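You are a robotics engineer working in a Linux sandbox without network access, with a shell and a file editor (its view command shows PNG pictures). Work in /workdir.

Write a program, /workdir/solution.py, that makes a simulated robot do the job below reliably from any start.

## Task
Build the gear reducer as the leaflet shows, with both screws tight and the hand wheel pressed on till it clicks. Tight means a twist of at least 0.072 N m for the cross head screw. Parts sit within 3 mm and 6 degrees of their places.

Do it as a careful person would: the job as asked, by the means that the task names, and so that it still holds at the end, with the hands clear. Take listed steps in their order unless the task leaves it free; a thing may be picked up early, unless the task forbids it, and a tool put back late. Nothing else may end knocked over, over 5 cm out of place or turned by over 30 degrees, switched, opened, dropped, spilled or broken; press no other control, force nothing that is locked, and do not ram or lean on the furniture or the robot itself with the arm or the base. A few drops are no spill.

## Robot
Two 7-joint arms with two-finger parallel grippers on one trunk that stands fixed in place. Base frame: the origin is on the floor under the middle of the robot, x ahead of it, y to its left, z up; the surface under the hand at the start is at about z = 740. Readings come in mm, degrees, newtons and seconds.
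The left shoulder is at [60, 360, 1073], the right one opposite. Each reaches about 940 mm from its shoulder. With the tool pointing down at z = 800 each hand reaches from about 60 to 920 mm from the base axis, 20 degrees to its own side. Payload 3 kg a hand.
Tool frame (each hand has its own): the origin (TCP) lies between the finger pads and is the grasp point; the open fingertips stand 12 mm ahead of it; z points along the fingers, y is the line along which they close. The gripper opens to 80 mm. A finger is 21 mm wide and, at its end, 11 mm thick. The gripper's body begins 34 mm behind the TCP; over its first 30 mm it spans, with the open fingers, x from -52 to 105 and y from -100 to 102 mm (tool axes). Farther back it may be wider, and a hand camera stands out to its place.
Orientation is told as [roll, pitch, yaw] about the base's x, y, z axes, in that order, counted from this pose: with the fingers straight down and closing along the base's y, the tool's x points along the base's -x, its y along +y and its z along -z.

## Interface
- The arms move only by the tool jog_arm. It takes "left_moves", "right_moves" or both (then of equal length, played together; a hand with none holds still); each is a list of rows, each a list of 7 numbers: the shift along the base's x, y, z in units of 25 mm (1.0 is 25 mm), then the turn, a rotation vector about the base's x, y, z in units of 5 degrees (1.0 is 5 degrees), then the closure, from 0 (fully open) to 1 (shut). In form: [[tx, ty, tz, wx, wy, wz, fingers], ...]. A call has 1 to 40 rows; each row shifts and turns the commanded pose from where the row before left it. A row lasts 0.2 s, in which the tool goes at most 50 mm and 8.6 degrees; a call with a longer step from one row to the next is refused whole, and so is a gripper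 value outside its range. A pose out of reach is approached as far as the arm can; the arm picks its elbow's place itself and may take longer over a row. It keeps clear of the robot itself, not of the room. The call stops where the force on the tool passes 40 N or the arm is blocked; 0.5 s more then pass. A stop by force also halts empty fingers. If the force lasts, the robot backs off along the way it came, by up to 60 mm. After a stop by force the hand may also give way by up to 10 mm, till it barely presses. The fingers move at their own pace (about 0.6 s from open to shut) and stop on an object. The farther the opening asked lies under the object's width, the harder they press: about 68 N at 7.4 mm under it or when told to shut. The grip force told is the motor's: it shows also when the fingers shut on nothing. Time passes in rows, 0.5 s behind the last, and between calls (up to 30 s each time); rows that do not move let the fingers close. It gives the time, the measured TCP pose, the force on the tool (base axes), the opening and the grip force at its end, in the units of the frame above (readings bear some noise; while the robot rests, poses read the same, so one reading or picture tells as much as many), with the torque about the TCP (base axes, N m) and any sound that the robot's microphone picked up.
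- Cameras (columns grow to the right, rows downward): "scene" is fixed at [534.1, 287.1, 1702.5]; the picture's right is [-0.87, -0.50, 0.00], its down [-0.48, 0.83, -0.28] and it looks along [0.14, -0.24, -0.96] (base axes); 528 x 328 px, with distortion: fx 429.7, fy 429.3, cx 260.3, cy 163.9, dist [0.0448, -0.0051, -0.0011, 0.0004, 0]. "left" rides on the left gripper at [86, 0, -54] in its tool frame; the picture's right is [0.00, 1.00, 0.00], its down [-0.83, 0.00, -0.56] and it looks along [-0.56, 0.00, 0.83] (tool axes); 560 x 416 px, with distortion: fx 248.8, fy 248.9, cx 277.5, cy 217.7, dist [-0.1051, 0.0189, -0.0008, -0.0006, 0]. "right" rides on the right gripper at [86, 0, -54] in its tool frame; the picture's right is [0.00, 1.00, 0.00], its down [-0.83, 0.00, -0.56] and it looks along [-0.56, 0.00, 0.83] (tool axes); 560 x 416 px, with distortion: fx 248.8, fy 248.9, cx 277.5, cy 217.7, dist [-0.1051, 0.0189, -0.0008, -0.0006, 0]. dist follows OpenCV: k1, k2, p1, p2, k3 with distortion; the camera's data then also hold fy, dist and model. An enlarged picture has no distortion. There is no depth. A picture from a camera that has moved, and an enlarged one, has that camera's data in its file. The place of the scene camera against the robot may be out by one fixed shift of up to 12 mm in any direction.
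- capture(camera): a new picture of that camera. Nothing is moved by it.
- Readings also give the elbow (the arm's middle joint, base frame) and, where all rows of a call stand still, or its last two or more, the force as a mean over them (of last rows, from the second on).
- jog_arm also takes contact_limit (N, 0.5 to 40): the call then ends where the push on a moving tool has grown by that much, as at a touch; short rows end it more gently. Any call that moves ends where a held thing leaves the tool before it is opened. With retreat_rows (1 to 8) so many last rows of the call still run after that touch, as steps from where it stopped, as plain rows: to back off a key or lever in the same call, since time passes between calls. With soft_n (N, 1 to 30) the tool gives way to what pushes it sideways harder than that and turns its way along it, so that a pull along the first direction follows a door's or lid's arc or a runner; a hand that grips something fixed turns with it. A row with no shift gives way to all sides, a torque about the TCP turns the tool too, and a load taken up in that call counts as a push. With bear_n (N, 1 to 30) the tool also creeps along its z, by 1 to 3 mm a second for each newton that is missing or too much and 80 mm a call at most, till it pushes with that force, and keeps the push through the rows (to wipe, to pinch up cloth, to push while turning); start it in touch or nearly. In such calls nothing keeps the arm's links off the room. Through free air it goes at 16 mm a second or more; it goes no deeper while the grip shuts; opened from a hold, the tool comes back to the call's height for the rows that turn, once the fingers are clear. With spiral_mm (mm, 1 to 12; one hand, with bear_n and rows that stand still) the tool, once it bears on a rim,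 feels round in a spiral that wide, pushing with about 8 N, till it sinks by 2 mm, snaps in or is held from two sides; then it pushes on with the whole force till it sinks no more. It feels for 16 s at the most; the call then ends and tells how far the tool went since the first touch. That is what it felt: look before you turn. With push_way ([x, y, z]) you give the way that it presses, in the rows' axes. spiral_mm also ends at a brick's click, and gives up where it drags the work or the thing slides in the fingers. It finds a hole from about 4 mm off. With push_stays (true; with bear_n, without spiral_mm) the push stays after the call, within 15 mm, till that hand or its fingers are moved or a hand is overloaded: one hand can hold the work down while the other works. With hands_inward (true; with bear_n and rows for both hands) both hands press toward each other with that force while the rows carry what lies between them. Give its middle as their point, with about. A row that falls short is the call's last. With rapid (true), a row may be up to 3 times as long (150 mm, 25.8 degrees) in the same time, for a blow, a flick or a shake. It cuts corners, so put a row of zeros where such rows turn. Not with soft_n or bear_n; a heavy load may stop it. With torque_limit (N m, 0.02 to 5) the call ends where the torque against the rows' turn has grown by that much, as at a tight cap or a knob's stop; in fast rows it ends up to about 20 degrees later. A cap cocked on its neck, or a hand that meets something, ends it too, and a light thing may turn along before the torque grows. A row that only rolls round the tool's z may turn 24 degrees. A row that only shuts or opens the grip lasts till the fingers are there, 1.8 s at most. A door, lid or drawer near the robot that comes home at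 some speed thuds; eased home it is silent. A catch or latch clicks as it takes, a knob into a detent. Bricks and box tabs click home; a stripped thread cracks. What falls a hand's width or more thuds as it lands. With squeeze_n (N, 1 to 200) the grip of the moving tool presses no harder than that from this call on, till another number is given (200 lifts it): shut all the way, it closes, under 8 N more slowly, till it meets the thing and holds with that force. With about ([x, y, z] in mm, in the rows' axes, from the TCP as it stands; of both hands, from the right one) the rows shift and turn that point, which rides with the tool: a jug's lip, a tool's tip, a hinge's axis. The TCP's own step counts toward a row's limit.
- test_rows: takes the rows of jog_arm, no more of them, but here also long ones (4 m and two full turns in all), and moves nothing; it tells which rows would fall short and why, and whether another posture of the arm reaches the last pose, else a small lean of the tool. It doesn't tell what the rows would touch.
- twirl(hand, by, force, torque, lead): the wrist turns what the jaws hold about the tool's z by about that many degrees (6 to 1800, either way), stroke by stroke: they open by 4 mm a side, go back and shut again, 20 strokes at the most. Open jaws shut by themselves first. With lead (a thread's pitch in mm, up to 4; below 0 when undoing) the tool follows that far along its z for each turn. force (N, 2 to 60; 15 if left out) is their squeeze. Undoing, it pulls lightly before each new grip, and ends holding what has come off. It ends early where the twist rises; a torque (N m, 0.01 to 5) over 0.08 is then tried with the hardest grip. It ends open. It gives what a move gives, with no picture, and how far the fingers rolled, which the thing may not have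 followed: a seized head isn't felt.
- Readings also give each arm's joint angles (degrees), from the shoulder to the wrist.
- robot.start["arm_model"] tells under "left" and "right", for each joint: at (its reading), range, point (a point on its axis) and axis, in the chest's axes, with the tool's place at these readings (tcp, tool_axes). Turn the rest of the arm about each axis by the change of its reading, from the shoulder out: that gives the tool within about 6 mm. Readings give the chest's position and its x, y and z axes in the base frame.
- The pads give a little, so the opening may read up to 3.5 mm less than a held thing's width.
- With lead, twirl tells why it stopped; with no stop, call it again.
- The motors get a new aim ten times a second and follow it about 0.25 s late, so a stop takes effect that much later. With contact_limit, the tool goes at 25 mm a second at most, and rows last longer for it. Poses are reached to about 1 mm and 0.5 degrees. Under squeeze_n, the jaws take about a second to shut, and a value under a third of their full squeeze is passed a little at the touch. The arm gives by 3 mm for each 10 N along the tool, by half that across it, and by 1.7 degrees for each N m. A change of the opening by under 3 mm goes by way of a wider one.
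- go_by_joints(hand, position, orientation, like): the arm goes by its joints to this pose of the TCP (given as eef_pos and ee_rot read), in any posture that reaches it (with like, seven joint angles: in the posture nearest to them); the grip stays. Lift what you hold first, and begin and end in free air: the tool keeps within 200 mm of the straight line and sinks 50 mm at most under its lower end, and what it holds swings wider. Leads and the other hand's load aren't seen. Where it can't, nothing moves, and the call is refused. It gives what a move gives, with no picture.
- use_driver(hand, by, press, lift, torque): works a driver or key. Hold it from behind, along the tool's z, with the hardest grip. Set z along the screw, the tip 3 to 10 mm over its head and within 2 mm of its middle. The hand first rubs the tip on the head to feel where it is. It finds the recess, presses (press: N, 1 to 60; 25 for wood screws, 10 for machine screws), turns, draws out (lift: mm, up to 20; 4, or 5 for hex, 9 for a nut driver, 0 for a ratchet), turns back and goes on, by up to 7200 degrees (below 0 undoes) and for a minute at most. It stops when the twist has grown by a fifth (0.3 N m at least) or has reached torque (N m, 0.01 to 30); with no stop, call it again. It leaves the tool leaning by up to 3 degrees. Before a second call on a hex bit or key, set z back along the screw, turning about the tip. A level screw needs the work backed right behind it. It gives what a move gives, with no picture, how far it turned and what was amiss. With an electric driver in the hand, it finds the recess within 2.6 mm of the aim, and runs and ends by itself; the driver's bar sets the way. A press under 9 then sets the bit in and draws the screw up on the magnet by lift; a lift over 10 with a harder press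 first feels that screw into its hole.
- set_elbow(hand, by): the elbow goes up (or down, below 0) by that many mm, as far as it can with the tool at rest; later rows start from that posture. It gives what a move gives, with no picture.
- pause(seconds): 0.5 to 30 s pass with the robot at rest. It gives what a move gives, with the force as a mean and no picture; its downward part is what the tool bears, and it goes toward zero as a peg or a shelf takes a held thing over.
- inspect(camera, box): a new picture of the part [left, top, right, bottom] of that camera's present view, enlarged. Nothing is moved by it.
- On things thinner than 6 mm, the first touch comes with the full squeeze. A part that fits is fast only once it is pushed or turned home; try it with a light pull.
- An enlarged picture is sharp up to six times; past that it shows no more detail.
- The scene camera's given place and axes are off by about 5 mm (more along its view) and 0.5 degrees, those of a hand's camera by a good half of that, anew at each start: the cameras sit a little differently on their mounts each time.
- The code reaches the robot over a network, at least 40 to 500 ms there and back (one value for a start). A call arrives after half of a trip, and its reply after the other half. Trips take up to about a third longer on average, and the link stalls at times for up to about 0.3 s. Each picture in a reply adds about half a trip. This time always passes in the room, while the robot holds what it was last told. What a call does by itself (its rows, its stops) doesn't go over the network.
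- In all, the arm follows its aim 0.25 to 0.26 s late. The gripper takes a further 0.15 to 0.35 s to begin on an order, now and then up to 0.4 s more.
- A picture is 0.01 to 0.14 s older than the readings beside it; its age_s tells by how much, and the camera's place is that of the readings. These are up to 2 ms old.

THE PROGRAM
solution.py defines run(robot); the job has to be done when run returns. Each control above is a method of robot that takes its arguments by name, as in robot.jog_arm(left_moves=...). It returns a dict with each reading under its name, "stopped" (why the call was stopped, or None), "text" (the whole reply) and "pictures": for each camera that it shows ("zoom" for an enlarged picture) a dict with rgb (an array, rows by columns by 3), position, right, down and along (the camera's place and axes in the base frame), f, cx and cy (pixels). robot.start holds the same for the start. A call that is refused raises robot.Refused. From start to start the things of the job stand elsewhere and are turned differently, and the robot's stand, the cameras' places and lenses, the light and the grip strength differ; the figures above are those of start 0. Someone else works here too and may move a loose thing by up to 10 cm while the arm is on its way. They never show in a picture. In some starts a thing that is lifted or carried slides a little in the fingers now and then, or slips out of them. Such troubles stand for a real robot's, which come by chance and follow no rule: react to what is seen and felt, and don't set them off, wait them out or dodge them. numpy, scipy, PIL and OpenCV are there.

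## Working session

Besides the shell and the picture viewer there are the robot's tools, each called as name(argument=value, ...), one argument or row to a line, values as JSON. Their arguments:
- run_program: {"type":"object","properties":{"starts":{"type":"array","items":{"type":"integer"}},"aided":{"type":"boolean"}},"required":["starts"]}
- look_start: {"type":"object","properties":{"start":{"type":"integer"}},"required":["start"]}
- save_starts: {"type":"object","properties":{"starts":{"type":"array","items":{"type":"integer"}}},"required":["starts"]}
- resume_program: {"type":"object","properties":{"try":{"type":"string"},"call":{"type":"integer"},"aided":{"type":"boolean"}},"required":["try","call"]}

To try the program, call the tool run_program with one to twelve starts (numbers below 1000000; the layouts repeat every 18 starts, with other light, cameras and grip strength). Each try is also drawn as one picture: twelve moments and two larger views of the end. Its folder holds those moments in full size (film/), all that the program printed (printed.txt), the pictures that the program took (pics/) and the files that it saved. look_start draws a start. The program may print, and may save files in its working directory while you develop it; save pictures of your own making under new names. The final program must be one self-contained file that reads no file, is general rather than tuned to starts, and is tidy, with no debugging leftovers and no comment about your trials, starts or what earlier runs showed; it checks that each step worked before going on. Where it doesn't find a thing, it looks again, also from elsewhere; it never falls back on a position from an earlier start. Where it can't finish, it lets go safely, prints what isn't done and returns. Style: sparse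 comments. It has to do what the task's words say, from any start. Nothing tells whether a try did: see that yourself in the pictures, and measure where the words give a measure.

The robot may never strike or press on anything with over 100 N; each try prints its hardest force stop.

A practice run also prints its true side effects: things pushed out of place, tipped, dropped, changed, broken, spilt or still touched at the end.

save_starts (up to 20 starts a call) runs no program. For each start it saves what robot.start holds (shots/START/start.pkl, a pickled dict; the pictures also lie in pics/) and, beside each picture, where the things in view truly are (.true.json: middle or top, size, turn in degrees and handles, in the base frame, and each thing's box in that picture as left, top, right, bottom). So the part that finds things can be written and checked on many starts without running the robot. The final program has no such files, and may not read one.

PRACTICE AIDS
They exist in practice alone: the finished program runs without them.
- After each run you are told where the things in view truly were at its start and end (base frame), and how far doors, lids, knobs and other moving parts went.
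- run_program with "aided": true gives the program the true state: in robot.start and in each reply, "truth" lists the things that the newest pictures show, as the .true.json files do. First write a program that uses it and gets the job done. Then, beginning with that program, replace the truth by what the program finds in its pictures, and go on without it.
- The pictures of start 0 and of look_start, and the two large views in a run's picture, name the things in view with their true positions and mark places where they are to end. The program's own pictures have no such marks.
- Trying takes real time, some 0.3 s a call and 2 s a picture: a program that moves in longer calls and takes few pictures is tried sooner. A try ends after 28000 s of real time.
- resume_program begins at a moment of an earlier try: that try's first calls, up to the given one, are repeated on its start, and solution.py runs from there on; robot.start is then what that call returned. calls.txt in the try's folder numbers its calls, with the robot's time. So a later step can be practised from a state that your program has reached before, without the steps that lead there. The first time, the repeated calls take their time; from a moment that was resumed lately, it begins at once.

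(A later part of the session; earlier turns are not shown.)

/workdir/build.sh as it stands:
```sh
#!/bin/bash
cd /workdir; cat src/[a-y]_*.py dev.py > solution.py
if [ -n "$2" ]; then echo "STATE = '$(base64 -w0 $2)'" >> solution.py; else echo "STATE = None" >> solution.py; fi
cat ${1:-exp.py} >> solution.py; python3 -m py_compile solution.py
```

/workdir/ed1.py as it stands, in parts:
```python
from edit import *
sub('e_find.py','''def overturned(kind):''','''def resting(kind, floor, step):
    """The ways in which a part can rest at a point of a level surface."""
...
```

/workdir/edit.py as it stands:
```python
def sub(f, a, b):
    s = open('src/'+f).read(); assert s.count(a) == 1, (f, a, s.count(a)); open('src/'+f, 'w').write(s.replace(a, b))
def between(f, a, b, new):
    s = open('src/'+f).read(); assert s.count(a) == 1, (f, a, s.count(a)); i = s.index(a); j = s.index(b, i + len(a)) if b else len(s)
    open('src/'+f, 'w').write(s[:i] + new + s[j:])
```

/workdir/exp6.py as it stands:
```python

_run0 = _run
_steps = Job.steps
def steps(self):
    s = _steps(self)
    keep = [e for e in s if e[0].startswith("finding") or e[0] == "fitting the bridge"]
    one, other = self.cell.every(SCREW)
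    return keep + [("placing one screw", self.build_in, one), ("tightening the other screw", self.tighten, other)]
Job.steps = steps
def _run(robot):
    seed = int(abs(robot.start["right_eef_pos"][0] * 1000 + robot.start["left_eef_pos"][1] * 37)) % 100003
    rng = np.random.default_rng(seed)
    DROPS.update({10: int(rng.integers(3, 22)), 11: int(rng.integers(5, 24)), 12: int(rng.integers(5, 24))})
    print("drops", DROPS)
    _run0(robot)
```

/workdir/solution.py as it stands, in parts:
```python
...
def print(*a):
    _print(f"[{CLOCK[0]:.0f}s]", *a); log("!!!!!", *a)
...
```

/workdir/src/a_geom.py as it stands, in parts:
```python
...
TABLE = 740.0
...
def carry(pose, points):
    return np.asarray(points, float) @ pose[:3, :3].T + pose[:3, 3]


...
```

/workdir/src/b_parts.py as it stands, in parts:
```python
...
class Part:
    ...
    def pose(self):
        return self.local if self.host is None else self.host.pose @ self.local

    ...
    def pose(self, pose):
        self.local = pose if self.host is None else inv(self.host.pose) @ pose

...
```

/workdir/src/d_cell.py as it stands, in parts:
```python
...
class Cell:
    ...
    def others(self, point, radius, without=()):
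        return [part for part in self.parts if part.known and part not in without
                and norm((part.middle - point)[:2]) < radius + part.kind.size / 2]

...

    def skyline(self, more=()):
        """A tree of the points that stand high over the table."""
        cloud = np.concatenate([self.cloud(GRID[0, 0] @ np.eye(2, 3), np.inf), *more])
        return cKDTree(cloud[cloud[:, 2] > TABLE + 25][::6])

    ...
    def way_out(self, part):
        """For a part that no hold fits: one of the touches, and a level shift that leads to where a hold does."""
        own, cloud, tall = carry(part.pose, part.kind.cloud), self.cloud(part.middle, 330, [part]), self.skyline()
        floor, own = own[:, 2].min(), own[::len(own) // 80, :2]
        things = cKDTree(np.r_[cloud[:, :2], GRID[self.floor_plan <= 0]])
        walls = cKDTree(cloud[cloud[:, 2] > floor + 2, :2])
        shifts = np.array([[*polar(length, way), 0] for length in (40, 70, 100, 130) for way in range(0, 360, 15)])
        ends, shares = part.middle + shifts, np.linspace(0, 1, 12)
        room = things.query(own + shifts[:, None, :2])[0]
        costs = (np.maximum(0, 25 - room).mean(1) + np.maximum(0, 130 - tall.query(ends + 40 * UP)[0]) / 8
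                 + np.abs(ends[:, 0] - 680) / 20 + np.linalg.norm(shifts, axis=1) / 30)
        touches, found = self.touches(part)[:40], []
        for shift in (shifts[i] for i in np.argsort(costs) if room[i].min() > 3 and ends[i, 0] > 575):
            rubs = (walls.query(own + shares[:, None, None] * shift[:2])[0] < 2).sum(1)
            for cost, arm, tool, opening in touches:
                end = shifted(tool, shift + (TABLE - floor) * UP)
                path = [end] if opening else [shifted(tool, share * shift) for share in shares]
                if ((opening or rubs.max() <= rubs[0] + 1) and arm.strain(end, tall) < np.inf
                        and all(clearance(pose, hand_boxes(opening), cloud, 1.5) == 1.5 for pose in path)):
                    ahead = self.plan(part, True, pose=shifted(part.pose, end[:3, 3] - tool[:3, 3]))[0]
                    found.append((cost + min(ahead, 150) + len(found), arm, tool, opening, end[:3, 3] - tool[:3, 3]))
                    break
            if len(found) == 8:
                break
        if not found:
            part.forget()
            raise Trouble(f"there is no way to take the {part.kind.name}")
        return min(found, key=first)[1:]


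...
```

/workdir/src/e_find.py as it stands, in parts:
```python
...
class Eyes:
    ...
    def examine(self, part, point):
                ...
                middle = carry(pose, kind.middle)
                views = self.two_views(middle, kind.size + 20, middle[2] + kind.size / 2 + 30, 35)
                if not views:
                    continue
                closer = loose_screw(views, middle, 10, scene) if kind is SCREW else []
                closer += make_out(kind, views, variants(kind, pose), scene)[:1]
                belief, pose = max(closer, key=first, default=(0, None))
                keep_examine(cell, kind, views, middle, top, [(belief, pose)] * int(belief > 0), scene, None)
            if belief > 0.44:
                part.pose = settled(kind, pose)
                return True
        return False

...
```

```bash
cd /workdir && cp -r src src_bak6 && python3 - <<'E'
from edit import *
sub('src/d_cell.py','own[::len(own) // 80, :2]','own[::1 + len(own) // 80, :2]')
E
grep -n "len(kind.cloud) // 40" src/d_cell.py; head -30 t13.py; cat dev.py | head -80; ./build.sh exp0.py; OMP_NUM_THREADS=1 timeout 500 python3 t48.py 1 33
```

```text
200:                costs += cramped(np.array([carry(goal, kind.cloud[::len(kind.cloud) // 40]) for goal in goals])) / 2
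from sv import *
import solution as M
from solution import *
import time
class FA:
    loaded=False; part=None
    def __init__(s,vd): s.v=mkview(M,vd); s.pose=vd['tool']; s.opening=vd['opening']
    def look(s,*a): return s.v
class R: start=pickle.load(open('/workdir/shots/0/start.pkl','rb')); Refused=KeyError
def setup(d,ks=None):
    job=Job(R); c=job.cell
    for t in d['truth']:
        K=NAMES.get(t['name']); P=frame([*t['centre'][:2],t['foot_top_z'][0]],t['yaw'])
        if K is INPUT_SHAFT: c.holder.local=P@frame([86,0,-4])
        if K is BRIDGE: c.parts.append(Part(REST,raised(P,-14)))
        for p in c.every(K):
            if p.local is None: p.local=P; break
    for k in range(len(d['views'])): job.eyes.chart(Overview(FA(d['views'][k])))
    return job
def rp(hold): return Rotation.from_matrix(hold[:3,:3]@DOWNWARD).as_euler("xyz",degrees=True)[:2].round()
def fake(job,out,loud=12):
    c=job.cell
    def pick(part,rough=False,arms=None):
        cost,arm,hold,grip=c.plan(part,rough,arms)
        if arm is None: raise Trouble(part.kind.name+' NONE')
        if cost>loud or rough: out.append(f'{"SHIFT " if rough else ""}{part.kind.name} {cost:.0f}{arm.name[0]} rp{rp(hold)} pad{carry(inv(hold),grip.point)[[0,2]].round(1)} sp{arm.spare_reach(part.pose@hold):.0f}')
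        arm.pose=part.pose@hold; part.forget(); arm.part,arm.hold,arm.grip=part,hold,grip
        return arm
    def travel(arm,goal): arm.pose=goal
    def lower(arm):


# ---- dev hooks
import pickle, time, os
np.set_printoptions(precision=2, suppress=True, linewidth=200)
NOTES = []
def log(*a):
    with open("log.txt", "a") as f: f.write(" ".join(map(str, a)) + "\n")
_print = print
def print(*a):
    _print(f"[{CLOCK[0]:.0f}s]", *a); log("!!!!!", *a)
CLOCK = [0.0]
def note(*args, view=None, items=(), scene=()):
    txt = " ".join(f"{a:.2f}" if isinstance(a, (float, np.floating)) else str(a) for a in args)
    tag = ""
    if args[0] == "pick": LAST[0] = args[1]
    if view is not None:
        tag = f"n{len(NOTES):03d}"
        NOTES.append(dict(txt=txt, rgb=view.rgb, f=view.f, centre=view.centre, pose=view.pose, poses=[p for _, p in items]))
        im = view.rgb.copy()
        for shape, pose in items:
            p, _ = outline(view, shape, pose, scene)
            for u, v in view.project(carry(pose, p)):
                cv2.circle(im, (int(round(u * 16)), int(round(v * 16))), 9, (255, 0, 255), -1, cv2.LINE_AA, 4)
        cv2.putText(im, txt[:60], (3, 405), 0, 0.45, (255, 255, 0), 1)
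        cv2.imwrite(f"{tag}.jpg", im[:, :, ::-1])
    log(f"[{CLOCK[0]:.0f}s #{CALLS[0]}] {tag} {txt}")
EXAMS = []; STRAY = [None]; TABLECOL = {}; OVERS = []
_ov_init = Overview.__init__
def _ov(self, arm):
    _ov_init(self, arm); self.arm = dict(tool=arm.pose, opening=arm.opening)
    if hasattr(arm, "name"): TABLECOL[arm.name] = np.median(self.view.tone[self.bare & self.valid], 0)
Overview.__init__ = _ov
def keep_examine(cell, kind, views, point, top, found, scene, hunches):
    found = Fit(found[0][1], found[0][0], 0) if found else None
    tr = [t for t in TRUTH.get("now", []) if NAMES.get(t["name"]) is kind and norm(np.subtract(t["centre"], point)[:2]) < 70]
    EXAMS.append(dict(kind=kind.name, views=[dict(rgb=v.rgb, f=v.f, centre=v.centre, pose=v.pose) for v in views], point=point, top=top,
                      scene=[(p.kind.name, p.pose) for p in cell.parts if p.known and any(p.kind.shape is s and np.allclose(p.pose, q) for s, q in scene)],
                      found=found and found.pose, truth=tr, note=len(NOTES), hunches=hunches, stray=STRAY[0], table=TABLECOL.get(max(cell.arms, key=lambda a: a.pose[0, 3]).name)))
    for v in views:
        note("examine", len(EXAMS) - 1, kind.name, *([found.support, carry(found.pose, kind.middle), lean_of(found.pose)] if found else ["-", point]), view=v,
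             items=[(kind.shape, found.pose)] if found else [], scene=scene)
    log("      truth", [(t["centre"], t["yaw"], t["tilt"]) for t in tr])
JOB = []; DROPS = {}; RNG = [None]
_job_init = Job.__init__
def _init(self, robot):
    _job_init(self, robot); JOB.append(self)
Job.__init__ = _init
def inject(f, k):
    """opens the fingers in mid carry"""
    if not JOB or not DROPS or set(k) - {"left_moves", "right_moves"}: return None
    key = next(iter(k)); arm = JOB[0].cell.arms[key[0] == "r"]; rows = k[key]
    if arm.part is None or rows[0][6] != 1.0: return None
    i = JOB[0].cell.kit.index(arm.part)
    if i not in DROPS: return None
    moving = [n for n, r in enumerate(rows) if norm(r[:6]) > 0.01]
    if DROPS[i] >= len(moving):
        DROPS[i] -= len(moving); return None
    n = moving[DROPS.pop(i)]
    wide = 1 - (arm.grip.width + 5) / 80
    if n: f(**{key: rows[:n]})
    f(**{key: [[*(np.array(r[:6]) * 0.5).tolist(), wide] for r in rows[n:n + 2]]})
    r = f(**{key: [[0, 0, 0.3, 0, 0, 0, wide]] * 2 + [[0, 0, 0, 0, 0, 0, 1.0]] * 5})
    r["stopped"] = "injected: the held thing left the tool"
    return r
CALLS = [0]; LAST = [None]; SEEN = set()
TRUTH = {}
class Spy:
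    def __init__(self, robot):
        self._r = robot; self.start = robot.start; self.Refused = robot.Refused
    def __getattr__(self, name):
        f = getattr(self._r, name)
        def call(**k):
            r = (inject(f, k) if name == 'jog_arm' else None) or f(**k); CALLS[0] += 1
            CLOCK[0] = r.get("time", CLOCK[0])
            if "truth" in r: TRUTH["now"] = r["truth"]
            if name not in ("inspect", "capture"):
                extra = [l for l in r["text"].split("\n") if not ("so far" in l and (l in SEEN or SEEN.add(l))) and not l.startswith(("time", "left_", "right_", "chest", "left joints", "right joints"))]
                if extra: log(f"   <{name} #{CALLS[0]}>", " | ".join(extra)[:400])
                if r.get("stopped"):
   8 bridge (-3,72) t0 left lean 0 open 0 [26. 97.  0.] ahead 7 25sTraceback (most recent call last):
  File "<stdin>", line 2, in <module>
  File "/workdir/edit.py", line 2, in sub
    s = open('src/'+f).read(); assert s.count(a) == 1, (f, a, s.count(a)); open('src/'+f, 'w').write(s.replace(a, b))
        ~~~~^^^^^^^^^^
FileNotFoundError: [Errno 2] No such file or directory: 'src/src/d_cell.py'
Traceback (most recent call last):
  File "/workdir/t48.py", line 34, in <module>
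    res[kind.name][attempt(job,c,part,f'{lay} {kind.name} ({x:.0f},{y:.0f}) t{tilt}')]+=1
                   ~~~~~~~^^^^^^^^^^^^^^^^^^^^^^^^^^^^^^^^^^^^^^^^^^^^^^^^^^^^^^^^^^^
  File "/workdir/t48.py", line 14, in attempt
    try: arm,tool,opening,shift=c.way_out(part)
                                ~~~~~~~~~^^^^^^
  File "/workdir/solution.py", line 1138, in way_out
    floor, own = own[:, 2].min(), own[::len(own) // 80, :2]
                                  ~~~^^^^^^^^^^^^^^^^^^^^^^
ValueError: slice step cannot be zero
```

```bash
cd /workdir && python3 - <<'E'
from edit import *
sub('d_cell.py','own[::len(own) // 80, :2]','own[::1 + len(own) // 80, :2]')
E
./build.sh exp0.py; python3 -c "
import solution as M
for k in (M.SCREW,M.BUSH,M.SPACER,M.SHORT_SHAFT): print(k.name,len(k.cloud))"; (OMP_NUM_THREADS=1 timeout 540 python3 t48.py 1 44 > o1.txt 2>&1 &  OMP_NUM_THREADS=1 timeout 540 python3 t48.py 2 44 > o2.txt 2>&1; wait); cat o1.txt o2.txt
```

```text
screw 69
bush 224
spacer 136
short shaft 239
   8 bridge (-3,72) t0 left lean 0 open 0 [  0. 130.   0.] ahead 5 27s
   STUCK 9 screw (103,2) t180
   7 short shaft (31,53) t90 right lean 0 open 0 [ 35. -61.   0.] ahead 19 5s
   STUCK 1 screw (1,43) t80
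   13 short shaft (107,39) t90 right lean 0 open 0 [-26. -97.   0.] ahead 13 4s
   15 spacer (-26,-18) t90 left lean 42 open 0 [  0. 100. -14.] ahead 19 12s
   7 screw (57,-71) t80 left lean 14 open 24 [-50.  87.   0.] ahead 3 9s
   6 bridge (25,-70) t0 left lean 14 open 0 [ 34. 126.   0.] ahead 10 7s
   6 screw (16,-51) t180 left lean 28 open 19 [   0. -130.    0.] ahead 63 8s
   9 screw (-35,56) t80 right lean 14 open 27 [ 50. -87.   0.] ahead 3 8s
   2 screw (-96,-50) t180 left lean 28 open 19 [ 34. 126.   0.] ahead 63 6s
   3 short shaft (-63,-54) t90 left lean 28 open 0 [-61. -35.   0.] ahead 15 3s
   14 screw (36,-51) t80 right lean 28 open 27 [ -34. -126.    0.] ahead 4 7s
   16 input shaft (105,-45) t90 right lean 0 open 0 [-26. -97.   0.] ahead 13 3s
bridge {'drag': 2, 'grip': 2}
screw {'stuck': 2, 'grip': 1, 'pinch': 5}
bush {'grip': 4}
short shaft {'drag': 3, 'grip': 1}
spacer {'grip': 3, 'drag': 1}
hand wheel {'grip': 4}
pinion {'grip': 4}
output gear {'grip': 4}
double gear {'grip': 4}
input shaft {'grip': 3, 'drag': 1}
   15 bridge (14,-52) t0 right lean 28 open 0 [  0. 130.   0.] ahead 11 28s
   STUCK 4 screw (40,-16) t180
   17 short shaft (21,54) t90 left lean 0 open 0 [  0. 130.   0.] ahead 14 4s
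   STUCK 12 screw (14,41) t80
   STUCK 1 spacer (-25,-8) t90
   12 screw (-85,-46) t80 left lean 28 open 26 [ 34. 126.   0.] ahead 3 7s
   14 screw (-53,-51) t80 right lean 28 open 22 [ -34. -126.    0.] ahead 3 8s
   2 screw (-83,47) t80 left lean 28 open 23 [  0. 130.   0.] ahead 3 7s
   STUCK 7 screw (-82,16) t80
   12 input shaft (26,22) t90 right lean 0 open 0 [ 61. -35. -14.] ahead 13 4s
bridge {'drag': 1, 'grip': 3}
screw {'stuck': 3, 'grip': 2, 'pinch': 3}
bush {'grip': 4}
short shaft {'drag': 1, 'grip': 3}
spacer {'grip': 3, 'stuck': 1}
hand wheel {'grip': 4}
pinion {'grip': 4}
output gear {'grip': 4}
double gear {'grip': 4}
input shaft {'grip': 3, 'drag': 1}
```

```bash
cd /workdir && python3 - <<'E'
from edit import *
sub('d_cell.py','''    def skyline(self, more=()):''','''    def bears(self, part, pose):
        """Whether the table or another part would bear the part in that pose."""
        points = carry(pose, part.kind.cloud)
        gaps = [cKDTree(carry(other.pose, other.kind.cloud)).query(points)[0].min()
                for other in self.others(pose[:3, 3], part.kind.size, [part])]
        return min([points[:, 2].min() - TABLE, *gaps]) < 7

    def skyline(self, more=()):''')
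sub('e_find.py','''            if belief > 0.44:
''','''            if belief > 0.44 and cell.bears(part, pose):
''')
E
./build.sh exp6.py; sed -n 80,140p dev.py
```

```text
                if r.get("stopped"):
                    h = "left" if "left_moves" in k or k.get("hand") == "left" else "right"
                    log("      at", r[h + "_eef_pos"], r[h + "_ee_rot"], "F", r[h + "_force"], "T", r[h + "_torque"], r[h + "_opening"])
                    if "left the tool" in r["stopped"]:
                        _print(f"[{CLOCK[0]:.0f}s] SLIP", LAST[0], r[h + "_eef_pos"])
            return r
        return call
def truth(name):
    return [(t["centre"], t["yaw"], t["tilt"]) for t in TRUTH.get("now", []) if t["name"] == name]
def dump():
    pickle.dump(NOTES, open("notes.pkl", "wb")); pickle.dump(EXAMS, open("exams.pkl", "wb")); pickle.dump(OVERS, open("overs.pkl", "wb"))
NAMES = {"reducer base": BASE, "flanged bush": BUSH, "input shaft": INPUT_SHAFT, "short shaft": SHORT_SHAFT, "pinion gear": PINION,
         "double gear": DOUBLE_GEAR, "gear spacer": SPACER, "output gear": OUTPUT_GEAR, "bearing bridge": BRIDGE, "hand wheel": WHEEL}
NAMES["cross head screw"] = SCREW
def show_truth(cell, *names, last=None):
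    for t in TRUTH.get("now", []):
        if t["name"] in names and (t["name"] == "reducer base" or norm(np.subtract(t["centre"], last.middle)[:2]) < 15):
            log("      truth", t["name"], t["centre"], "foot/top", t["foot_top_z"], "yaw", t["yaw"], "tilt", t["tilt"])
_run = run
def run(robot):
    try:
        _run(Spy(robot))
    finally:
        dump()
```

run_program(
  starts=[306,308,311,312,313,314],
  aided=true,
)

```text
start 306: the program ran to its end; ended at 649 s after 255 calls; force stops 0; side effects: none; picture: runs/037_start306/film.png
truly, at the start (base frame, mm): reducer base middle [664.0, 53.0, 769.0], turned -68.0 degrees; flanged bush middle [776.0, 175.0, 748.0], turned -91.0 degrees; input shaft middle [786.0, 423.0, 783.0], turned -89.0 degrees; flanged bush middle [699.0, 258.0, 748.0], turned -72.0 degrees; short shaft middle [787.0, 380.0, 774.0], turned -89.0 degrees; flanged bush middle [722.0, 354.0, 748.0], turned -96.0 degrees; short shaft middle [788.0, 337.0, 774.0], turned -89.0 degrees; pinion gear middle [630.0, 214.0, 757.0], turned -68.0 degrees; double gear middle [627.0, 293.0, 757.0], turned -77.0 degrees; gear spacer middle [631.0, -163.0, 747.0], turned -53.0 degrees; output gear middle [597.0, -226.0, 751.0], turned -82.0 degrees; bearing bridge middle [799.0, -17.0, 758.0], turned -67.0 degrees; cross head screw middle [789.0, 294.0, 757.0], turned -89.0 degrees; cross head screw middle [790.0, 251.0, 757.0], turned -89.0 degrees; hand wheel middle [732.0, -154.0, 749.0], turned -80.0 degrees; bridge rest middle [799.0, -17.0, 747.0], turned -67.0 degrees
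truly, at the end (base frame, mm): reducer base middle [662.0, 54.0, 769.0], turned -67.0 degrees; flanged bush middle [776.0, 175.0, 748.0], turned -91.0 degrees; input shaft middle [786.0, 423.0, 783.0], turned -89.0 degrees; flanged bush middle [699.0, 258.0, 748.0], turned -72.0 degrees; short shaft middle [787.0, 380.0, 774.0], turned -89.0 degrees; flanged bush middle [722.0, 354.0, 748.0], turned -96.0 degrees; short shaft middle [788.0, 337.0, 774.0], turned -89.0 degrees; pinion gear middle [630.0, 214.0, 757.0], turned -68.0 degrees; double gear middle [627.0, 293.0, 757.0], turned -77.0 degrees; gear spacer middle [631.0, -163.0, 747.0], turned -53.0 degrees; output gear middle [597.0, -226.0, 751.0], turned -82.0 degrees; bearing bridge middle [663.0, 54.0, 803.0], turned -67.0 degrees; cross head screw middle [631.0, 127.0, 806.0], turned -102.0 degrees; cross head screw middle [694.0, -20.0, 803.0], turned -172.0 degrees; hand wheel middle [732.0, -154.0, 749.0], turned -80.0 degrees; cross screwdriver middle [786.0, -331.0, 755.0], turned -20.0 degrees
[0s] drops {10: 16, 11: 9, 12: 13}
[71s] SLIP bridge [608.9, 65.8, 867.2]
[71s] Trying again: the bridge slipped out of the fingers.
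[210s] SLIP screw [774.6, 281.9, 859.1]
[210s] Trying again: the screw slipped out of the fingers.
[315s] SLIP screw [746.4, 127.3, 855.7]
[315s] Trying again: the screw slipped out of the fingers.
[644s] The reducer is built.

start 308: the program ran to its end; ended at 788 s after 290 calls; force stops 0; side effects: none; picture: runs/037_start308/film.png
truly, at the start (base frame, mm): reducer base middle [653.0, 52.0, 769.0], turned -69.0 degrees; flanged bush middle [867.0, 102.0, 748.0], turned -91.0 degrees; input shaft middle [781.0, 325.0, 783.0], turned -89.0 degrees; flanged bush middle [855.0, 218.0, 748.0], turned -123.0 degrees; short shaft middle [782.0, 282.0, 774.0], turned -89.0 degrees; flanged bush middle [602.0, 365.0, 748.0], turned -69.0 degrees; short shaft middle [782.0, 239.0, 774.0], turned -89.0 degrees; pinion gear middle [662.0, 241.0, 757.0], turned -84.0 degrees; double gear middle [612.0, 305.0, 757.0], turned -88.0 degrees; gear spacer middle [656.0, -151.0, 747.0], turned -77.0 degrees; output gear middle [589.0, -187.0, 751.0], turned -95.0 degrees; bearing bridge middle [848.0, -44.0, 758.0], turned -93.0 degrees; cross head screw middle [782.0, 196.0, 757.0], turned -89.0 degrees; cross head screw middle [783.0, 153.0, 757.0], turned -89.0 degrees; hand wheel middle [708.0, -164.0, 749.0], turned -55.0 degrees; bridge rest middle [848.0, -44.0, 747.0], turned -93.0 degrees
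truly, at the end (base frame, mm): reducer base middle [655.0, 53.0, 769.0], turned -68.0 degrees; flanged bush middle [867.0, 102.0, 748.0], turned -91.0 degrees; input shaft middle [781.0, 324.0, 783.0], turned -89.0 degrees; flanged bush middle [855.0, 218.0, 748.0], turned -123.0 degrees; short shaft middle [782.0, 281.0, 774.0], turned -89.0 degrees; flanged bush middle [602.0, 365.0, 748.0], turned -69.0 degrees; short shaft middle [782.0, 238.0, 774.0], turned -89.0 degrees; pinion gear middle [662.0, 241.0, 757.0], turned -84.0 degrees; double gear middle [612.0, 305.0, 757.0], turned -88.0 degrees; gear spacer middle [656.0, -151.0, 747.0], turned -77.0 degrees; output gear middle [589.0, -187.0, 751.0], turned -95.0 degrees; bearing bridge middle [656.0, 53.0, 803.0], turned -68.0 degrees; cross head screw middle [625.0, 127.0, 806.0], turned 132.0 degrees; cross head screw middle [685.0, -21.0, 803.0], turned -138.0 degrees; hand wheel middle [708.0, -164.0, 749.0], turned -55.0 degrees
[0s] drops {10: 19, 11: 14, 12: 6}
[98s] SLIP bridge [706.9, -392.8, 869.3]
[98s] Trying again: the bridge slipped out of the fingers.
[196s] SLIP screw [673.4, 148.8, 857.3]
[196s] Trying again: the screw slipped out of the fingers.
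[514s] SLIP screw [781.7, 152.2, 831.6]
[514s] Trying again: the screw slipped out of the fingers.
[783s] The reducer is built.

start 311: the program ran to its end; ended at 566 s after 246 calls; force stops 1, the hardest at 40 N; side effects: none; picture: runs/037_start311/film.png
truly, at the start (base frame, mm): reducer base middle [658.0, 81.0, 769.0], turned -61.0 degrees; flanged bush middle [686.0, 245.0, 748.0], turned -112.0 degrees; input shaft middle [845.0, 404.0, 783.0], turned -94.0 degrees; flanged bush middle [758.0, 241.0, 748.0], turned -75.0 degrees; short shaft middle [842.0, 361.0, 774.0], turned -94.0 degrees; flanged bush middle [721.0, 341.0, 748.0], turned -80.0 degrees; short shaft middle [839.0, 318.0, 774.0], turned -94.0 degrees; pinion gear middle [580.0, 215.0, 757.0], turned -67.0 degrees; double gear middle [628.0, 315.0, 757.0], turned -78.0 degrees; gear spacer middle [679.0, -83.0, 747.0], turned -99.0 degrees; output gear middle [669.0, -207.0, 751.0], turned -89.0 degrees; bearing bridge middle [805.0, 81.0, 758.0], turned -98.0 degrees; hand wheel middle [733.0, -139.0, 749.0], turned -127.0 degrees; cross screwdriver middle [683.0, -337.0, 755.0], turned -29.0 degrees
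truly, at the end (base frame, mm): reducer base middle [656.0, 82.0, 769.0], turned -61.0 degrees; flanged bush middle [686.0, 245.0, 748.0], turned -112.0 degrees; input shaft middle [845.0, 404.0, 783.0], turned -94.0 degrees; flanged bush middle [682.0, 279.0, 748.0], turned -73.0 degrees; short shaft middle [842.0, 361.0, 774.0], turned -94.0 degrees; flanged bush middle [721.0, 341.0, 748.0], turned -80.0 degrees; short shaft middle [839.0, 318.0, 774.0], turned -94.0 degrees; pinion gear middle [580.0, 215.0, 757.0], turned -67.0 degrees; double gear middle [628.0, 315.0, 757.0], turned -78.0 degrees; gear spacer middle [679.0, -83.0, 747.0], turned -99.0 degrees; output gear middle [669.0, -207.0, 751.0], turned -89.0 degrees; bearing bridge middle [656.0, 82.0, 803.0], turned -61.0 degrees; cross head screw middle [617.0, 152.0, 806.0], turned -119.0 degrees; cross head screw middle [696.0, 12.0, 803.0], turned -151.0 degrees; hand wheel middle [733.0, -139.0, 749.0], turned -127.0 degrees; cross screwdriver middle [683.0, -337.0, 755.0], turned -29.0 degrees
[0s] drops {10: 7, 11: 14, 12: 12}
[59s] SLIP bridge [766.5, 75.7, 823.4]
[59s] Trying again: the bridge slipped out of the fingers.
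[234s] SLIP screw [701.3, 197.6, 857.2]
[234s] Trying again: the screw slipped out of the fingers.
[314s] SLIP screw [781.2, 147.6, 857.7]
[314s] Trying again: the screw slipped out of the fingers.
[561s] The reducer is built.

start 312: the program ran to its end; ended at 1230 s after 384 calls; force stops 0; side effects: none; picture: runs/037_start312/film.png
truly, at the start (base frame, mm): reducer base middle [644.0, 17.0, 769.0], turned -96.0 degrees; flanged bush middle [668.0, 169.0, 748.0], turned -85.0 degrees; input shaft middle [894.0, 383.0, 783.0], turned -113.0 degrees; flanged bush middle [760.0, 220.0, 748.0], turned -118.0 degrees; short shaft middle [877.0, 343.0, 774.0], turned -113.0 degrees; flanged bush middle [696.0, 245.0, 748.0], turned -104.0 degrees; short shaft middle [860.0, 304.0, 774.0], turned -113.0 degrees; pinion gear middle [586.0, 194.0, 757.0], turned -81.0 degrees; double gear middle [651.0, 312.0, 757.0], turned -99.0 degrees; gear spacer middle [582.0, -147.0, 747.0], turned -81.0 degrees; output gear middle [665.0, -251.0, 751.0], turned -107.0 degrees; bearing bridge middle [778.0, -12.0, 758.0], turned -123.0 degrees; hand wheel middle [733.0, -132.0, 749.0], turned -74.0 degrees; bridge rest middle [778.0, -12.0, 747.0], turned -123.0 degrees; cross screwdriver middle [823.0, -224.0, 755.0], turned -7.0 degrees
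truly, at the end (base frame, mm): reducer base middle [645.0, 16.0, 769.0], turned -99.0 degrees; flanged bush middle [668.0, 169.0, 748.0], turned -85.0 degrees; input shaft middle [894.0, 383.0, 783.0], turned -113.0 degrees; flanged bush middle [760.0, 220.0, 748.0], turned -118.0 degrees; short shaft middle [877.0, 343.0, 774.0], turned -113.0 degrees; flanged bush middle [696.0, 245.0, 748.0], turned -104.0 degrees; short shaft middle [861.0, 304.0, 774.0], turned -113.0 degrees; pinion gear middle [586.0, 194.0, 757.0], turned -81.0 degrees; double gear middle [651.0, 312.0, 757.0], turned -99.0 degrees; gear spacer middle [582.0, -147.0, 747.0], turned -81.0 degrees; output gear middle [665.0, -251.0, 751.0], turned -107.0 degrees; bearing bridge middle [645.0, 16.0, 803.0], turned -99.0 degrees; cross head screw middle [657.0, 95.0, 806.0], turned -123.0 degrees; cross head screw middle [633.0, -63.0, 803.0], turned -174.0 degrees; hand wheel middle [733.0, -132.0, 749.0], turned -74.0 degrees
[0s] drops {10: 18, 11: 20, 12: 21}
[71s] SLIP bridge [606.6, 20.0, 860.7]
[71s] Trying again: the bridge slipped out of the fingers.
[335s] SLIP screw [651.6, 95.3, 854.5]
[335s] Trying again: the screw slipped out of the fingers.
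[884s] SLIP screw [636.2, -62.1, 853.9]
[884s] Trying again: the screw slipped out of the fingers.
[1223s] The reducer is built.

start 313: the program ran to its end; ended at 552 s after 223 calls; force stops 0; side effects: none; picture: runs/037_start313/film.png
truly, at the start (base frame, mm): reducer base middle [721.0, 31.0, 769.0], turned -109.0 degrees; flanged bush middle [727.0, 218.0, 748.0], turned -80.0 degrees; input shaft middle [826.0, 393.0, 783.0], turned -72.0 degrees; flanged bush middle [590.0, 159.0, 748.0], turned -106.0 degrees; short shaft middle [839.0, 352.0, 774.0], turned -72.0 degrees; flanged bush middle [687.0, 323.0, 748.0], turned -108.0 degrees; short shaft middle [852.0, 311.0, 774.0], turned -72.0 degrees; pinion gear middle [648.0, 191.0, 757.0], turned -104.0 degrees; double gear middle [607.0, 313.0, 757.0], turned -70.0 degrees; gear spacer middle [588.0, -108.0, 747.0], turned -110.0 degrees; output gear middle [644.0, -218.0, 751.0], turned -109.0 degrees; bearing bridge middle [866.0, 62.0, 758.0], turned -85.0 degrees; hand wheel middle [617.0, -28.0, 749.0], turned -126.0 degrees
truly, at the end (base frame, mm): reducer base middle [721.0, 29.0, 769.0], turned -111.0 degrees; flanged bush middle [727.0, 218.0, 748.0], turned -80.0 degrees; input shaft middle [826.0, 393.0, 783.0], turned -72.0 degrees; flanged bush middle [590.0, 159.0, 748.0], turned -106.0 degrees; short shaft middle [839.0, 352.0, 774.0], turned -72.0 degrees; flanged bush middle [687.0, 323.0, 748.0], turned -108.0 degrees; short shaft middle [852.0, 311.0, 774.0], turned -72.0 degrees; pinion gear middle [648.0, 191.0, 757.0], turned -104.0 degrees; double gear middle [607.0, 313.0, 757.0], turned -70.0 degrees; gear spacer middle [588.0, -108.0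, 747.0], turned -110.0 degrees; output gear middle [644.0, -218.0, 751.0], turned -109.0 degrees; bearing bridge middle [722.0, 29.0, 803.0], turned -111.0 degrees; cross head screw middle [750.0, 104.0, 806.0], turned -91.0 degrees; cross head screw middle [693.0, -45.0, 803.0], turned -68.0 degrees; hand wheel middle [617.0, -28.0, 749.0], turned -126.0 degrees
[0s] drops {10: 19, 11: 14, 12: 22}
[95s] SLIP bridge [748.6, 419.2, 882.5]
[95s] Trying again: the bridge slipped out of the fingers.
[187s] SLIP screw [767.3, 137.2, 857.7]
[187s] Trying again: the screw slipped out of the fingers.
[277s] SLIP screw [695.7, -42.2, 853.4]
[277s] Trying again: the screw slipped out of the fingers.
[546s] The reducer is built.

start 314: the program ran to its end; ended at 595 s after 247 calls; force stops 0; side effects: none; picture: runs/037_start314/film.png
truly, at the start (base frame, mm): reducer base middle [645.0, 54.0, 769.0], turned -92.0 degrees; flanged bush middle [857.0, 81.0, 748.0], turned -121.0 degrees; input shaft middle [824.0, 346.0, 783.0], turned -96.0 degrees; flanged bush middle [658.0, 258.0, 748.0], turned -96.0 degrees; short shaft middle [820.0, 303.0, 774.0], turned -96.0 degrees; flanged bush middle [717.0, 268.0, 748.0], turned -108.0 degrees; short shaft middle [815.0, 261.0, 774.0], turned -96.0 degrees; pinion gear middle [598.0, 242.0, 757.0], turned -69.0 degrees; double gear middle [595.0, 327.0, 757.0], turned -105.0 degrees; gear spacer middle [594.0, -121.0, 747.0], turned -124.0 degrees; output gear middle [679.0, -186.0, 751.0], turned -75.0 degrees; bearing bridge middle [780.0, -27.0, 758.0], turned -69.0 degrees; hand wheel middle [810.0, -163.0, 749.0], turned -101.0 degrees; cross screwdriver middle [678.0, -352.0, 755.0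], turned 13.0 degrees; bridge rest middle [780.0, -27.0, 747.0], turned -69.0 degrees
truly, at the end (base frame, mm): reducer base middle [638.0, 55.0, 769.0], turned -89.0 degrees; flanged bush middle [857.0, 81.0, 748.0], turned -121.0 degrees; input shaft middle [824.0, 346.0, 783.0], turned -96.0 degrees; flanged bush middle [658.0, 258.0, 748.0], turned -96.0 degrees; short shaft middle [820.0, 303.0, 774.0], turned -96.0 degrees; flanged bush middle [717.0, 268.0, 748.0], turned -108.0 degrees; short shaft middle [816.0, 261.0, 774.0], turned -96.0 degrees; pinion gear middle [598.0, 242.0, 757.0], turned -69.0 degrees; double gear middle [595.0, 327.0, 757.0], turned -105.0 degrees; gear spacer middle [594.0, -121.0, 747.0], turned -124.0 degrees; output gear middle [679.0, -186.0, 751.0], turned -75.0 degrees; bearing bridge middle [638.0, 55.0, 803.0], turned -89.0 degrees; cross head screw middle [636.0, 135.0, 806.0], turned -161.0 degrees; cross head screw middle [640.0, -25.0, 803.0], turned -179.0 degrees; hand wheel middle [810.0, -163.0, 749.0], turned -101.0 degrees; cross screwdriver middle [678.0, -352.0, 755.0], turned 13.0 degrees
[0s] drops {10: 5, 11: 5, 12: 9}
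[59s] SLIP bridge [773.1, -27.7, 806.9]
[59s] Trying again: the bridge slipped out of the fingers.
[148s] SLIP screw [811.8, 218.6, 820.7]
[148s] Trying again: the screw slipped out of the fingers.
[200s] Trying again: the screw is not where it was.
[260s] Trying again: the screw is not where it was.
[349s] SLIP screw [796.4, 159.1, 858.4]
[349s] Trying again: the screw slipped out of the fingers.
[590s] The reducer is built.
```

```bash
cd /workdir; for s in 306 308 311 312 313 314; do echo == $s; grep -h -A3 "draw out" runs/037_start$s/log.txt | cut -c1-220; done; grep -n -B6 -A6 "force" runs/037_start311/log.txt | grep -v "^.*examine" | cut -c1-230 | head -70
```

```text
== 306
[82s #44]  draw out bridge left [642.95 -19.25 761.92] 15.00 [ 0. -0.  0.] 0 [-28.28 -28.28   0.  ]
[115s #46] n020 locate bridge 0.92 [ 0.02  0.52 -1.14 -0.32  0.81  0.21]
   <jog_arm #48> stopped in row 6 (left hand): the force on the tool changed by as much as was asked; the commanded pose now lies on the row's line, as far along as the tool got
      at [644.1, -20.2, 760.2] [0.3, 0.1, 14.9] F [-0.1, 0.7, 0.3] T [0.02, 0.0, 0.0] 0.2
--
[347s #135]  draw out screw left [730.83  88.91 753.6 ] -165.00 [ 0. -0.  0.] 27 [60.62 35.    0.  ]
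[364s #137]  glinting 0.59
[364s #137] n047 locate screw 1.00 [0.5 1.  0.  0.  0.  0. ]
   <jog_arm #142> stopped in row 3 (left hand): the force on the tool changed by as much as was asked; the commanded pose now lies on the row's line, as far along as the tool got
== 308
[399s #126]  draw out screw left [755.04 116.95 753.6 ] 60.00 [ 0. -0.  0.] 27 [ 34.64 -20.     0.  ]
[416s #128]  glinting 0.57
[416s #128] n050 locate screw 1.00 [-1.11 -1.05  0.   -0.    0.   -6.  ]
   <jog_arm #133> stopped in row 3 (left hand): the force on the tool changed by as much as was asked; the commanded pose now lies on the row's line, as far along as the tool got
== 311
[70s #41]  draw out bridge left [763.72  74.67 760.  ] -0.00 [ 0. -0.  0.] 0 [  0. 100.   0.]
[102s #43] n017 locate bridge 0.85 [ 2.16  0.31 -0.63 -0.17  0.09  0.36]
   <jog_arm #45> stopped in row 6 (left hand): the force on the tool changed by as much as was asked; the commanded pose now lies on the row's line, as far along as the tool got
      at [766.1, 75.3, 758.8] [0.1, 0.1, -0.3] F [0.4, 0.4, 0.5] T [-0.02, 0.06, 0.0] 0.0
== 312
[86s #45]  draw out bridge right [609.38  20.89 774.12] 60.00 [ 0. -0.  0.] 0 [-20.    34.64   0.  ]
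[124s #48] n018 locate bridge 0.96 [1.83 0.93 0.22 0.57 0.42 0.46]
   <jog_arm #50> stopped in row 6 (right hand): the force on the tool changed by as much as was asked; the commanded pose now lies on the row's line, as far along as the tool got
      at [612.4, 24.7, 773.8] [0.0, 0.2, 60.0] F [0.2, 0.4, 0.2] T [-0.03, 0.0, 0.01] 0.0
--
[149s #60]  draw out bridge left [605.16  71.44 760.  ] -0.00 [ 0. -0.  0.] 0 [-20.    34.64   0.  ]
[176s #62] n021 locate bridge 0.91 [-1.25 -0.83  0.88 -0.12 -0.09  0.23]
   <jog_arm #64> stopped in row 6 (left hand): the force on the tool changed by as much as was asked; the commanded pose now lies on the row's line, as far along as the tool got
      at [603.2, 69.3, 760.3] [0.1, 0.0, 0.2] F [0.6, 1.3, -0.1] T [-0.01, -0.02, 0.0] 0.1
--
[195s #73]  draw out bridge right [588.84  45.73 760.  ] 75.00 [ 0. -0.  0.] 0 [-10.35 -38.64   0.  ]
[233s #76] n024 locate bridge 0.88 [-0.95 -1.1   0.65 -0.15 -0.04  0.23]
   <jog_arm #78> stopped in row 6 (right hand): the force on the tool changed by as much as was asked; the commanded pose now lies on the row's line, as far along as the tool got
      at [588.9, 44.9, 759.9] [0.2, -0.2, 74.8] F [-0.6, 1.3, -0.4] T [-0.02, -0.01, 0.01] 0.0
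== 313
== 314
26-[70s #41]  made out bridge [(2.96, 0.65, 1)]
29-      truth [([765.0, 74.0, 744.0], -103.0, 0)]
30-[70s #41]  draw out bridge left [763.72  74.67 760.  ] -0.00 [ 0. -0.  0.] 0 [  0. 100.   0.]
31-[102s #43] n017 locate bridge 0.85 [ 2.16  0.31 -0.63 -0.17  0.09  0.36]
32:   <jog_arm #45> stopped in row 6 (left hand): the force on the tool changed by as much as was asked; the commanded pose now lies on the row's line, as far along as the tool got
33-      at [766.1, 75.3, 758.8] [0.1, 0.1, -0.3] F [0.4, 0.4, 0.5] T [-0.02, 0.06, 0.0] 0.0
34-[111s #46]  drawn [765.87 175.15 758.8 ] 0.00 [ 0.4 -0.4  2.7]
35-[117s #50]  suspect bridge 0.62 1.00 0.73 0.95 [763.8  107.48 744.  ]
36-[117s #50]  suspect bridge 2.20 0.74 0.00 0.98 [919.96 182.82 744.  ]
37-[122s #54]  made out bridge [(3.01, 0.66, 2), (2.06, 0.48, 163)]
40-      truth [([769.0, 115.0, 744.0], -102.0, 0)]
41-[151s #56] n020 locate bridge 0.88 [ 1.62 -0.35 -0.34  0.5  -0.07 -0.99]
42-[153s #57]  pick bridge left -102.48 [ 0. -0.  0.] 52.20 [-60.   0.   9.] 4.00 0.00
43:   <jog_arm #59> stops so far: 1, the hardest at 40 N | stopped in row 5 (left hand): the force on the tool passed its limit at 40 N (the readings are from after the stop); the commanded pose is now the measured one
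44-      at [782.0, 173.5, 752.0] [0.0, -0.1, -102.3] F [-0.9, -0.5, 1.7] T [0.02, 0.03, 0.04] 35.8
45-[159s #61]  gripped 25.30 [ 0.1 -1.1  0.3] -0.40
46-[161s #63] n021 in hand bridge 0.93 [ 0.37 -0.08  0.51  0.24  0.62  0.02]
47-[161s #63]  set down 8.83 [680. 496. 740.] 0.00
48-[178s #70] n022 locate bridge 0.85 [-0.51  0.63 -1.16  0.33  0.2  -0.07]
49-[179s #71]  pick bridge left -60.39 [ 0. -0.  0.] 166.46 [-18.   0.   9.] 4.00 0.00
50:   <jog_arm #73> stopped in row 5 (left hand): the force on the tool changed by as much as was asked; the commanded pose now lies on the row's line, as far along as the tool got
51-      at [670.9, 512.4, 752.4] [0.1, -0.2, -60.3] F [0.7, -0.6, 0.5] T [-0.01, 0.01, -0.01] 36.2
52-[185s #75]  gripped 25.10 [0.5 0.2 0.2] 0.00
53-[191s #78] n023 in hand bridge 0.89 [-0.23  0.1  -0.79  0.13  0.54 -0.39]
54-[191s #79] n024 base 0.79 [ 1.2  -1.05 -0.37  0.17  0.01 -0.26]
55-[200s #82]  bear 5 [ 1.34  0.02 -1.07  0.2   0.15 -0.04] [0.6 0.1 2.9]
56-[202s #83]  bear 5 [ 0.94 -0.28 -1.07  0.07 -0.04 -0.04] [ 0.1 -0.6  2.1]
--
122-      truth [([793.0, 171.0, 743.0], -64.0, 78)]
123-[354s #147]  glinting 0.69
124-[354s #147] n045 locate screw 1.00 [-0.23  0.87  0.   -0.    0.   -6.  ]
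125-[357s #148]  pick screw left -120.00 [-0. -0.  0.] 35.81 [-6.   0.   7.5] 14.00 80.00
126:   <jog_arm #150> stopped in row 5 (left hand): the force on the tool changed by as much as was asked; the commanded pose now lies on the row's line, as far along as the tool got
127-      at [798.8, 181.4, 750.6] [0.0, -0.1, -120.0] F [-0.7, -0.8, -0.2] T [0.0, 0.02, 0.01] 18.5
128-[363s #152]  gripped 7.70 [ 0.1  0.3 -0.1] -1.08
129-[370s #155] n046 in hand screw 0.92 [-1.48  0.03  0.04 -0.06 -1.69 -0.35]
130-[370s #156] n047 base 0.91 [ 1.01  0.31 -0.2   0.43 -0.17  0.31]
131-[375s #158]  bear 5 [-0.76  0.26 -2.4  -0.02 -0.04 -0.18] [-2.7  2.   6.5]
132-[377s #160] n048 in hand screw 0.93 [ 0.08 -0.01  0.01  0.01 -0.93  0.12]
133-[377s #160]  landed [-0.53 -0.76 -0.83 -1.01 -0.19 -0.38]
134-[381s #163] n049 base 0.89 [-0.65  0.96 -0.01  0.51 -0.17 -0.11]
135-[381s #163] n050 lift screw 0.82 0.00 [ 0.09  0.19 -0.31 -0.6   0.1  -0.03]
136-      truth reducer base [658.0, 82.0, 769.0] foot/top [740.0, 799.0] yaw -61.0 tilt 0
137-      truth cross head screw [696.0, 12.0, 806.0] foot/top [798.0, 814.0] yaw -115.0 tilt 0
138-[389s #165] n051 base 0.75 [ 0.47  0.63  2.07  0.25 -0.18 -0.  ]
139:   <jog_arm #168> stopped in row 6 (left hand): the force on the tool changed by as much as was asked; the commanded pose now lies on the row's line, as far along as the tool got
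140-      at [696.1, 11.5, 818.8] [-0.1, 0.3, 46.2] F [-0.4, 0.6, 0.4] T [0.03, -0.03, 0.0] 19.4
141-[405s #172]  stroke long 7.30 240.00 [-0.03  0.06 -0.02] [ 2.  -2.4 -0.2] [-1.5 -0.4  0.6]
142:   <jog_arm #176> stopped in row 5 (left hand): the force on the tool changed by as much as was asked; the commanded pose now lies on the row's line, as far along as the tool got
143-      at [695.6, 12.2, 819.8] [-0.3, 0.0, 46.2] F [0.4, 0.0, 0.0] T [-0.03, -0.04, -0.01] 18.7
144-[428s #180]  stroke long 7.90 240.19 [-0.01  0.01  0.  ] [ 0.3 -0.7  0.1] [0.2 0.8 0. ]
145:   <jog_arm #184> stopped in row 6 (left hand): the force on the tool changed by as much as was asked; the commanded pose now lies on the row's line, as far along as the tool got
146-      at [695.7, 11.5, 819.6] [0.0, 0.3, 46.2] F [-0.3, -0.4, -0.2] T [-0.03, 0.02, -0.01] 18.8
147-[450s #188]  stroke long 7.40 240.08 [ 0.12 -0.01  0.  ] [ 0.1 -1.2  0.1] [-0.9  0.   2.1]
148:   <jog_arm #192> stopped in row 5 (left hand): the force on the tool changed by as much as was asked; the commanded pose now lies on the row's line, as far along as the tool got
149-      at [695.0, 11.2, 819.2] [-0.1, 0.1, 46.6] F [0.3, -0.3, 0.1] T [0.0, -0.02, 0.0] 18.7
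150-[471s #196]  stroke long 7.90 239.95 [-0.06  0.06  0.03] [ 0.8 -1.2 -0.5] [-0.1 -0.6  0.1]
151:   <jog_arm #200> stopped in row 6 (left hand): the force on the tool changed by as much as was asked; the commanded pose now lies on the row's line, as far along as the tool got
152-      at [696.5, 10.2, 818.8] [-0.1, 0.3, 46.7] F [-0.2, -0.5, -0.1] T [-0.02, -0.03, -0.03] 18.5
153-[493s #204]  stroke long 7.20 240.13 [0.09 0.02 0.02] [-0.7 -1.7 -0.2] [-0.3 -0.4 -0.9]
154:   <jog_arm #208> stopped in row 5 (left hand): the force on the tool changed by as much as was asked; the commanded pose now lies on the row's line, as far along as the tool got
155-      at [696.8, 10.9, 818.7] [-0.4, 0.1, 46.7] F [-0.4, 0.4, 0.0] T [-0.01, 0.04, 0.0] 19.4
156-[515s #212]  stroke long 7.50 239.89 [ 0.09  0.01 -0.07] [ 0.2 -1.3  0. ] [-0.1  1.2 -0.4]
157:   <jog_arm #216> stopped in row 6 (left hand): the force on the tool changed by as much as was asked; the commanded pose now lies on the row's line, as far along as the tool got
158-      at [697.1, 13.1, 819.4] [-0.3, 0.2, 46.3] F [0.0, 0.2, -0.3] T [-0.02, -0.01, 0.0] 19.7
159-   <jog_arm #220> stopped in row 6 (left hand): the torque grew by the amount asked; the commanded pose is now the measured one
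160-      at [696.0, 12.4, 820.3] [-0.3, -0.1, 8.2] F [1.0, 0.0, -0.2] T [-0.06, 0.05, 0.03] 7.5
161-[532s #220]  stroke long 7.50 38.18 [-0.06  0.05  0.03] [ 1.   0.  -0.2] [-0.4 -0.6  0. ]
162:   <jog_arm #224> stopped in row 6 (left hand): the force on the tool changed by as much as was asked; the commanded pose now lies on the row's line, as far along as the tool got
163-      at [696.0, 11.5, 818.8] [-0.4, 0.1, 46.1] F [-0.4, -0.8, -1.0] T [-0.01, 0.03, -0.02] 19.2
```

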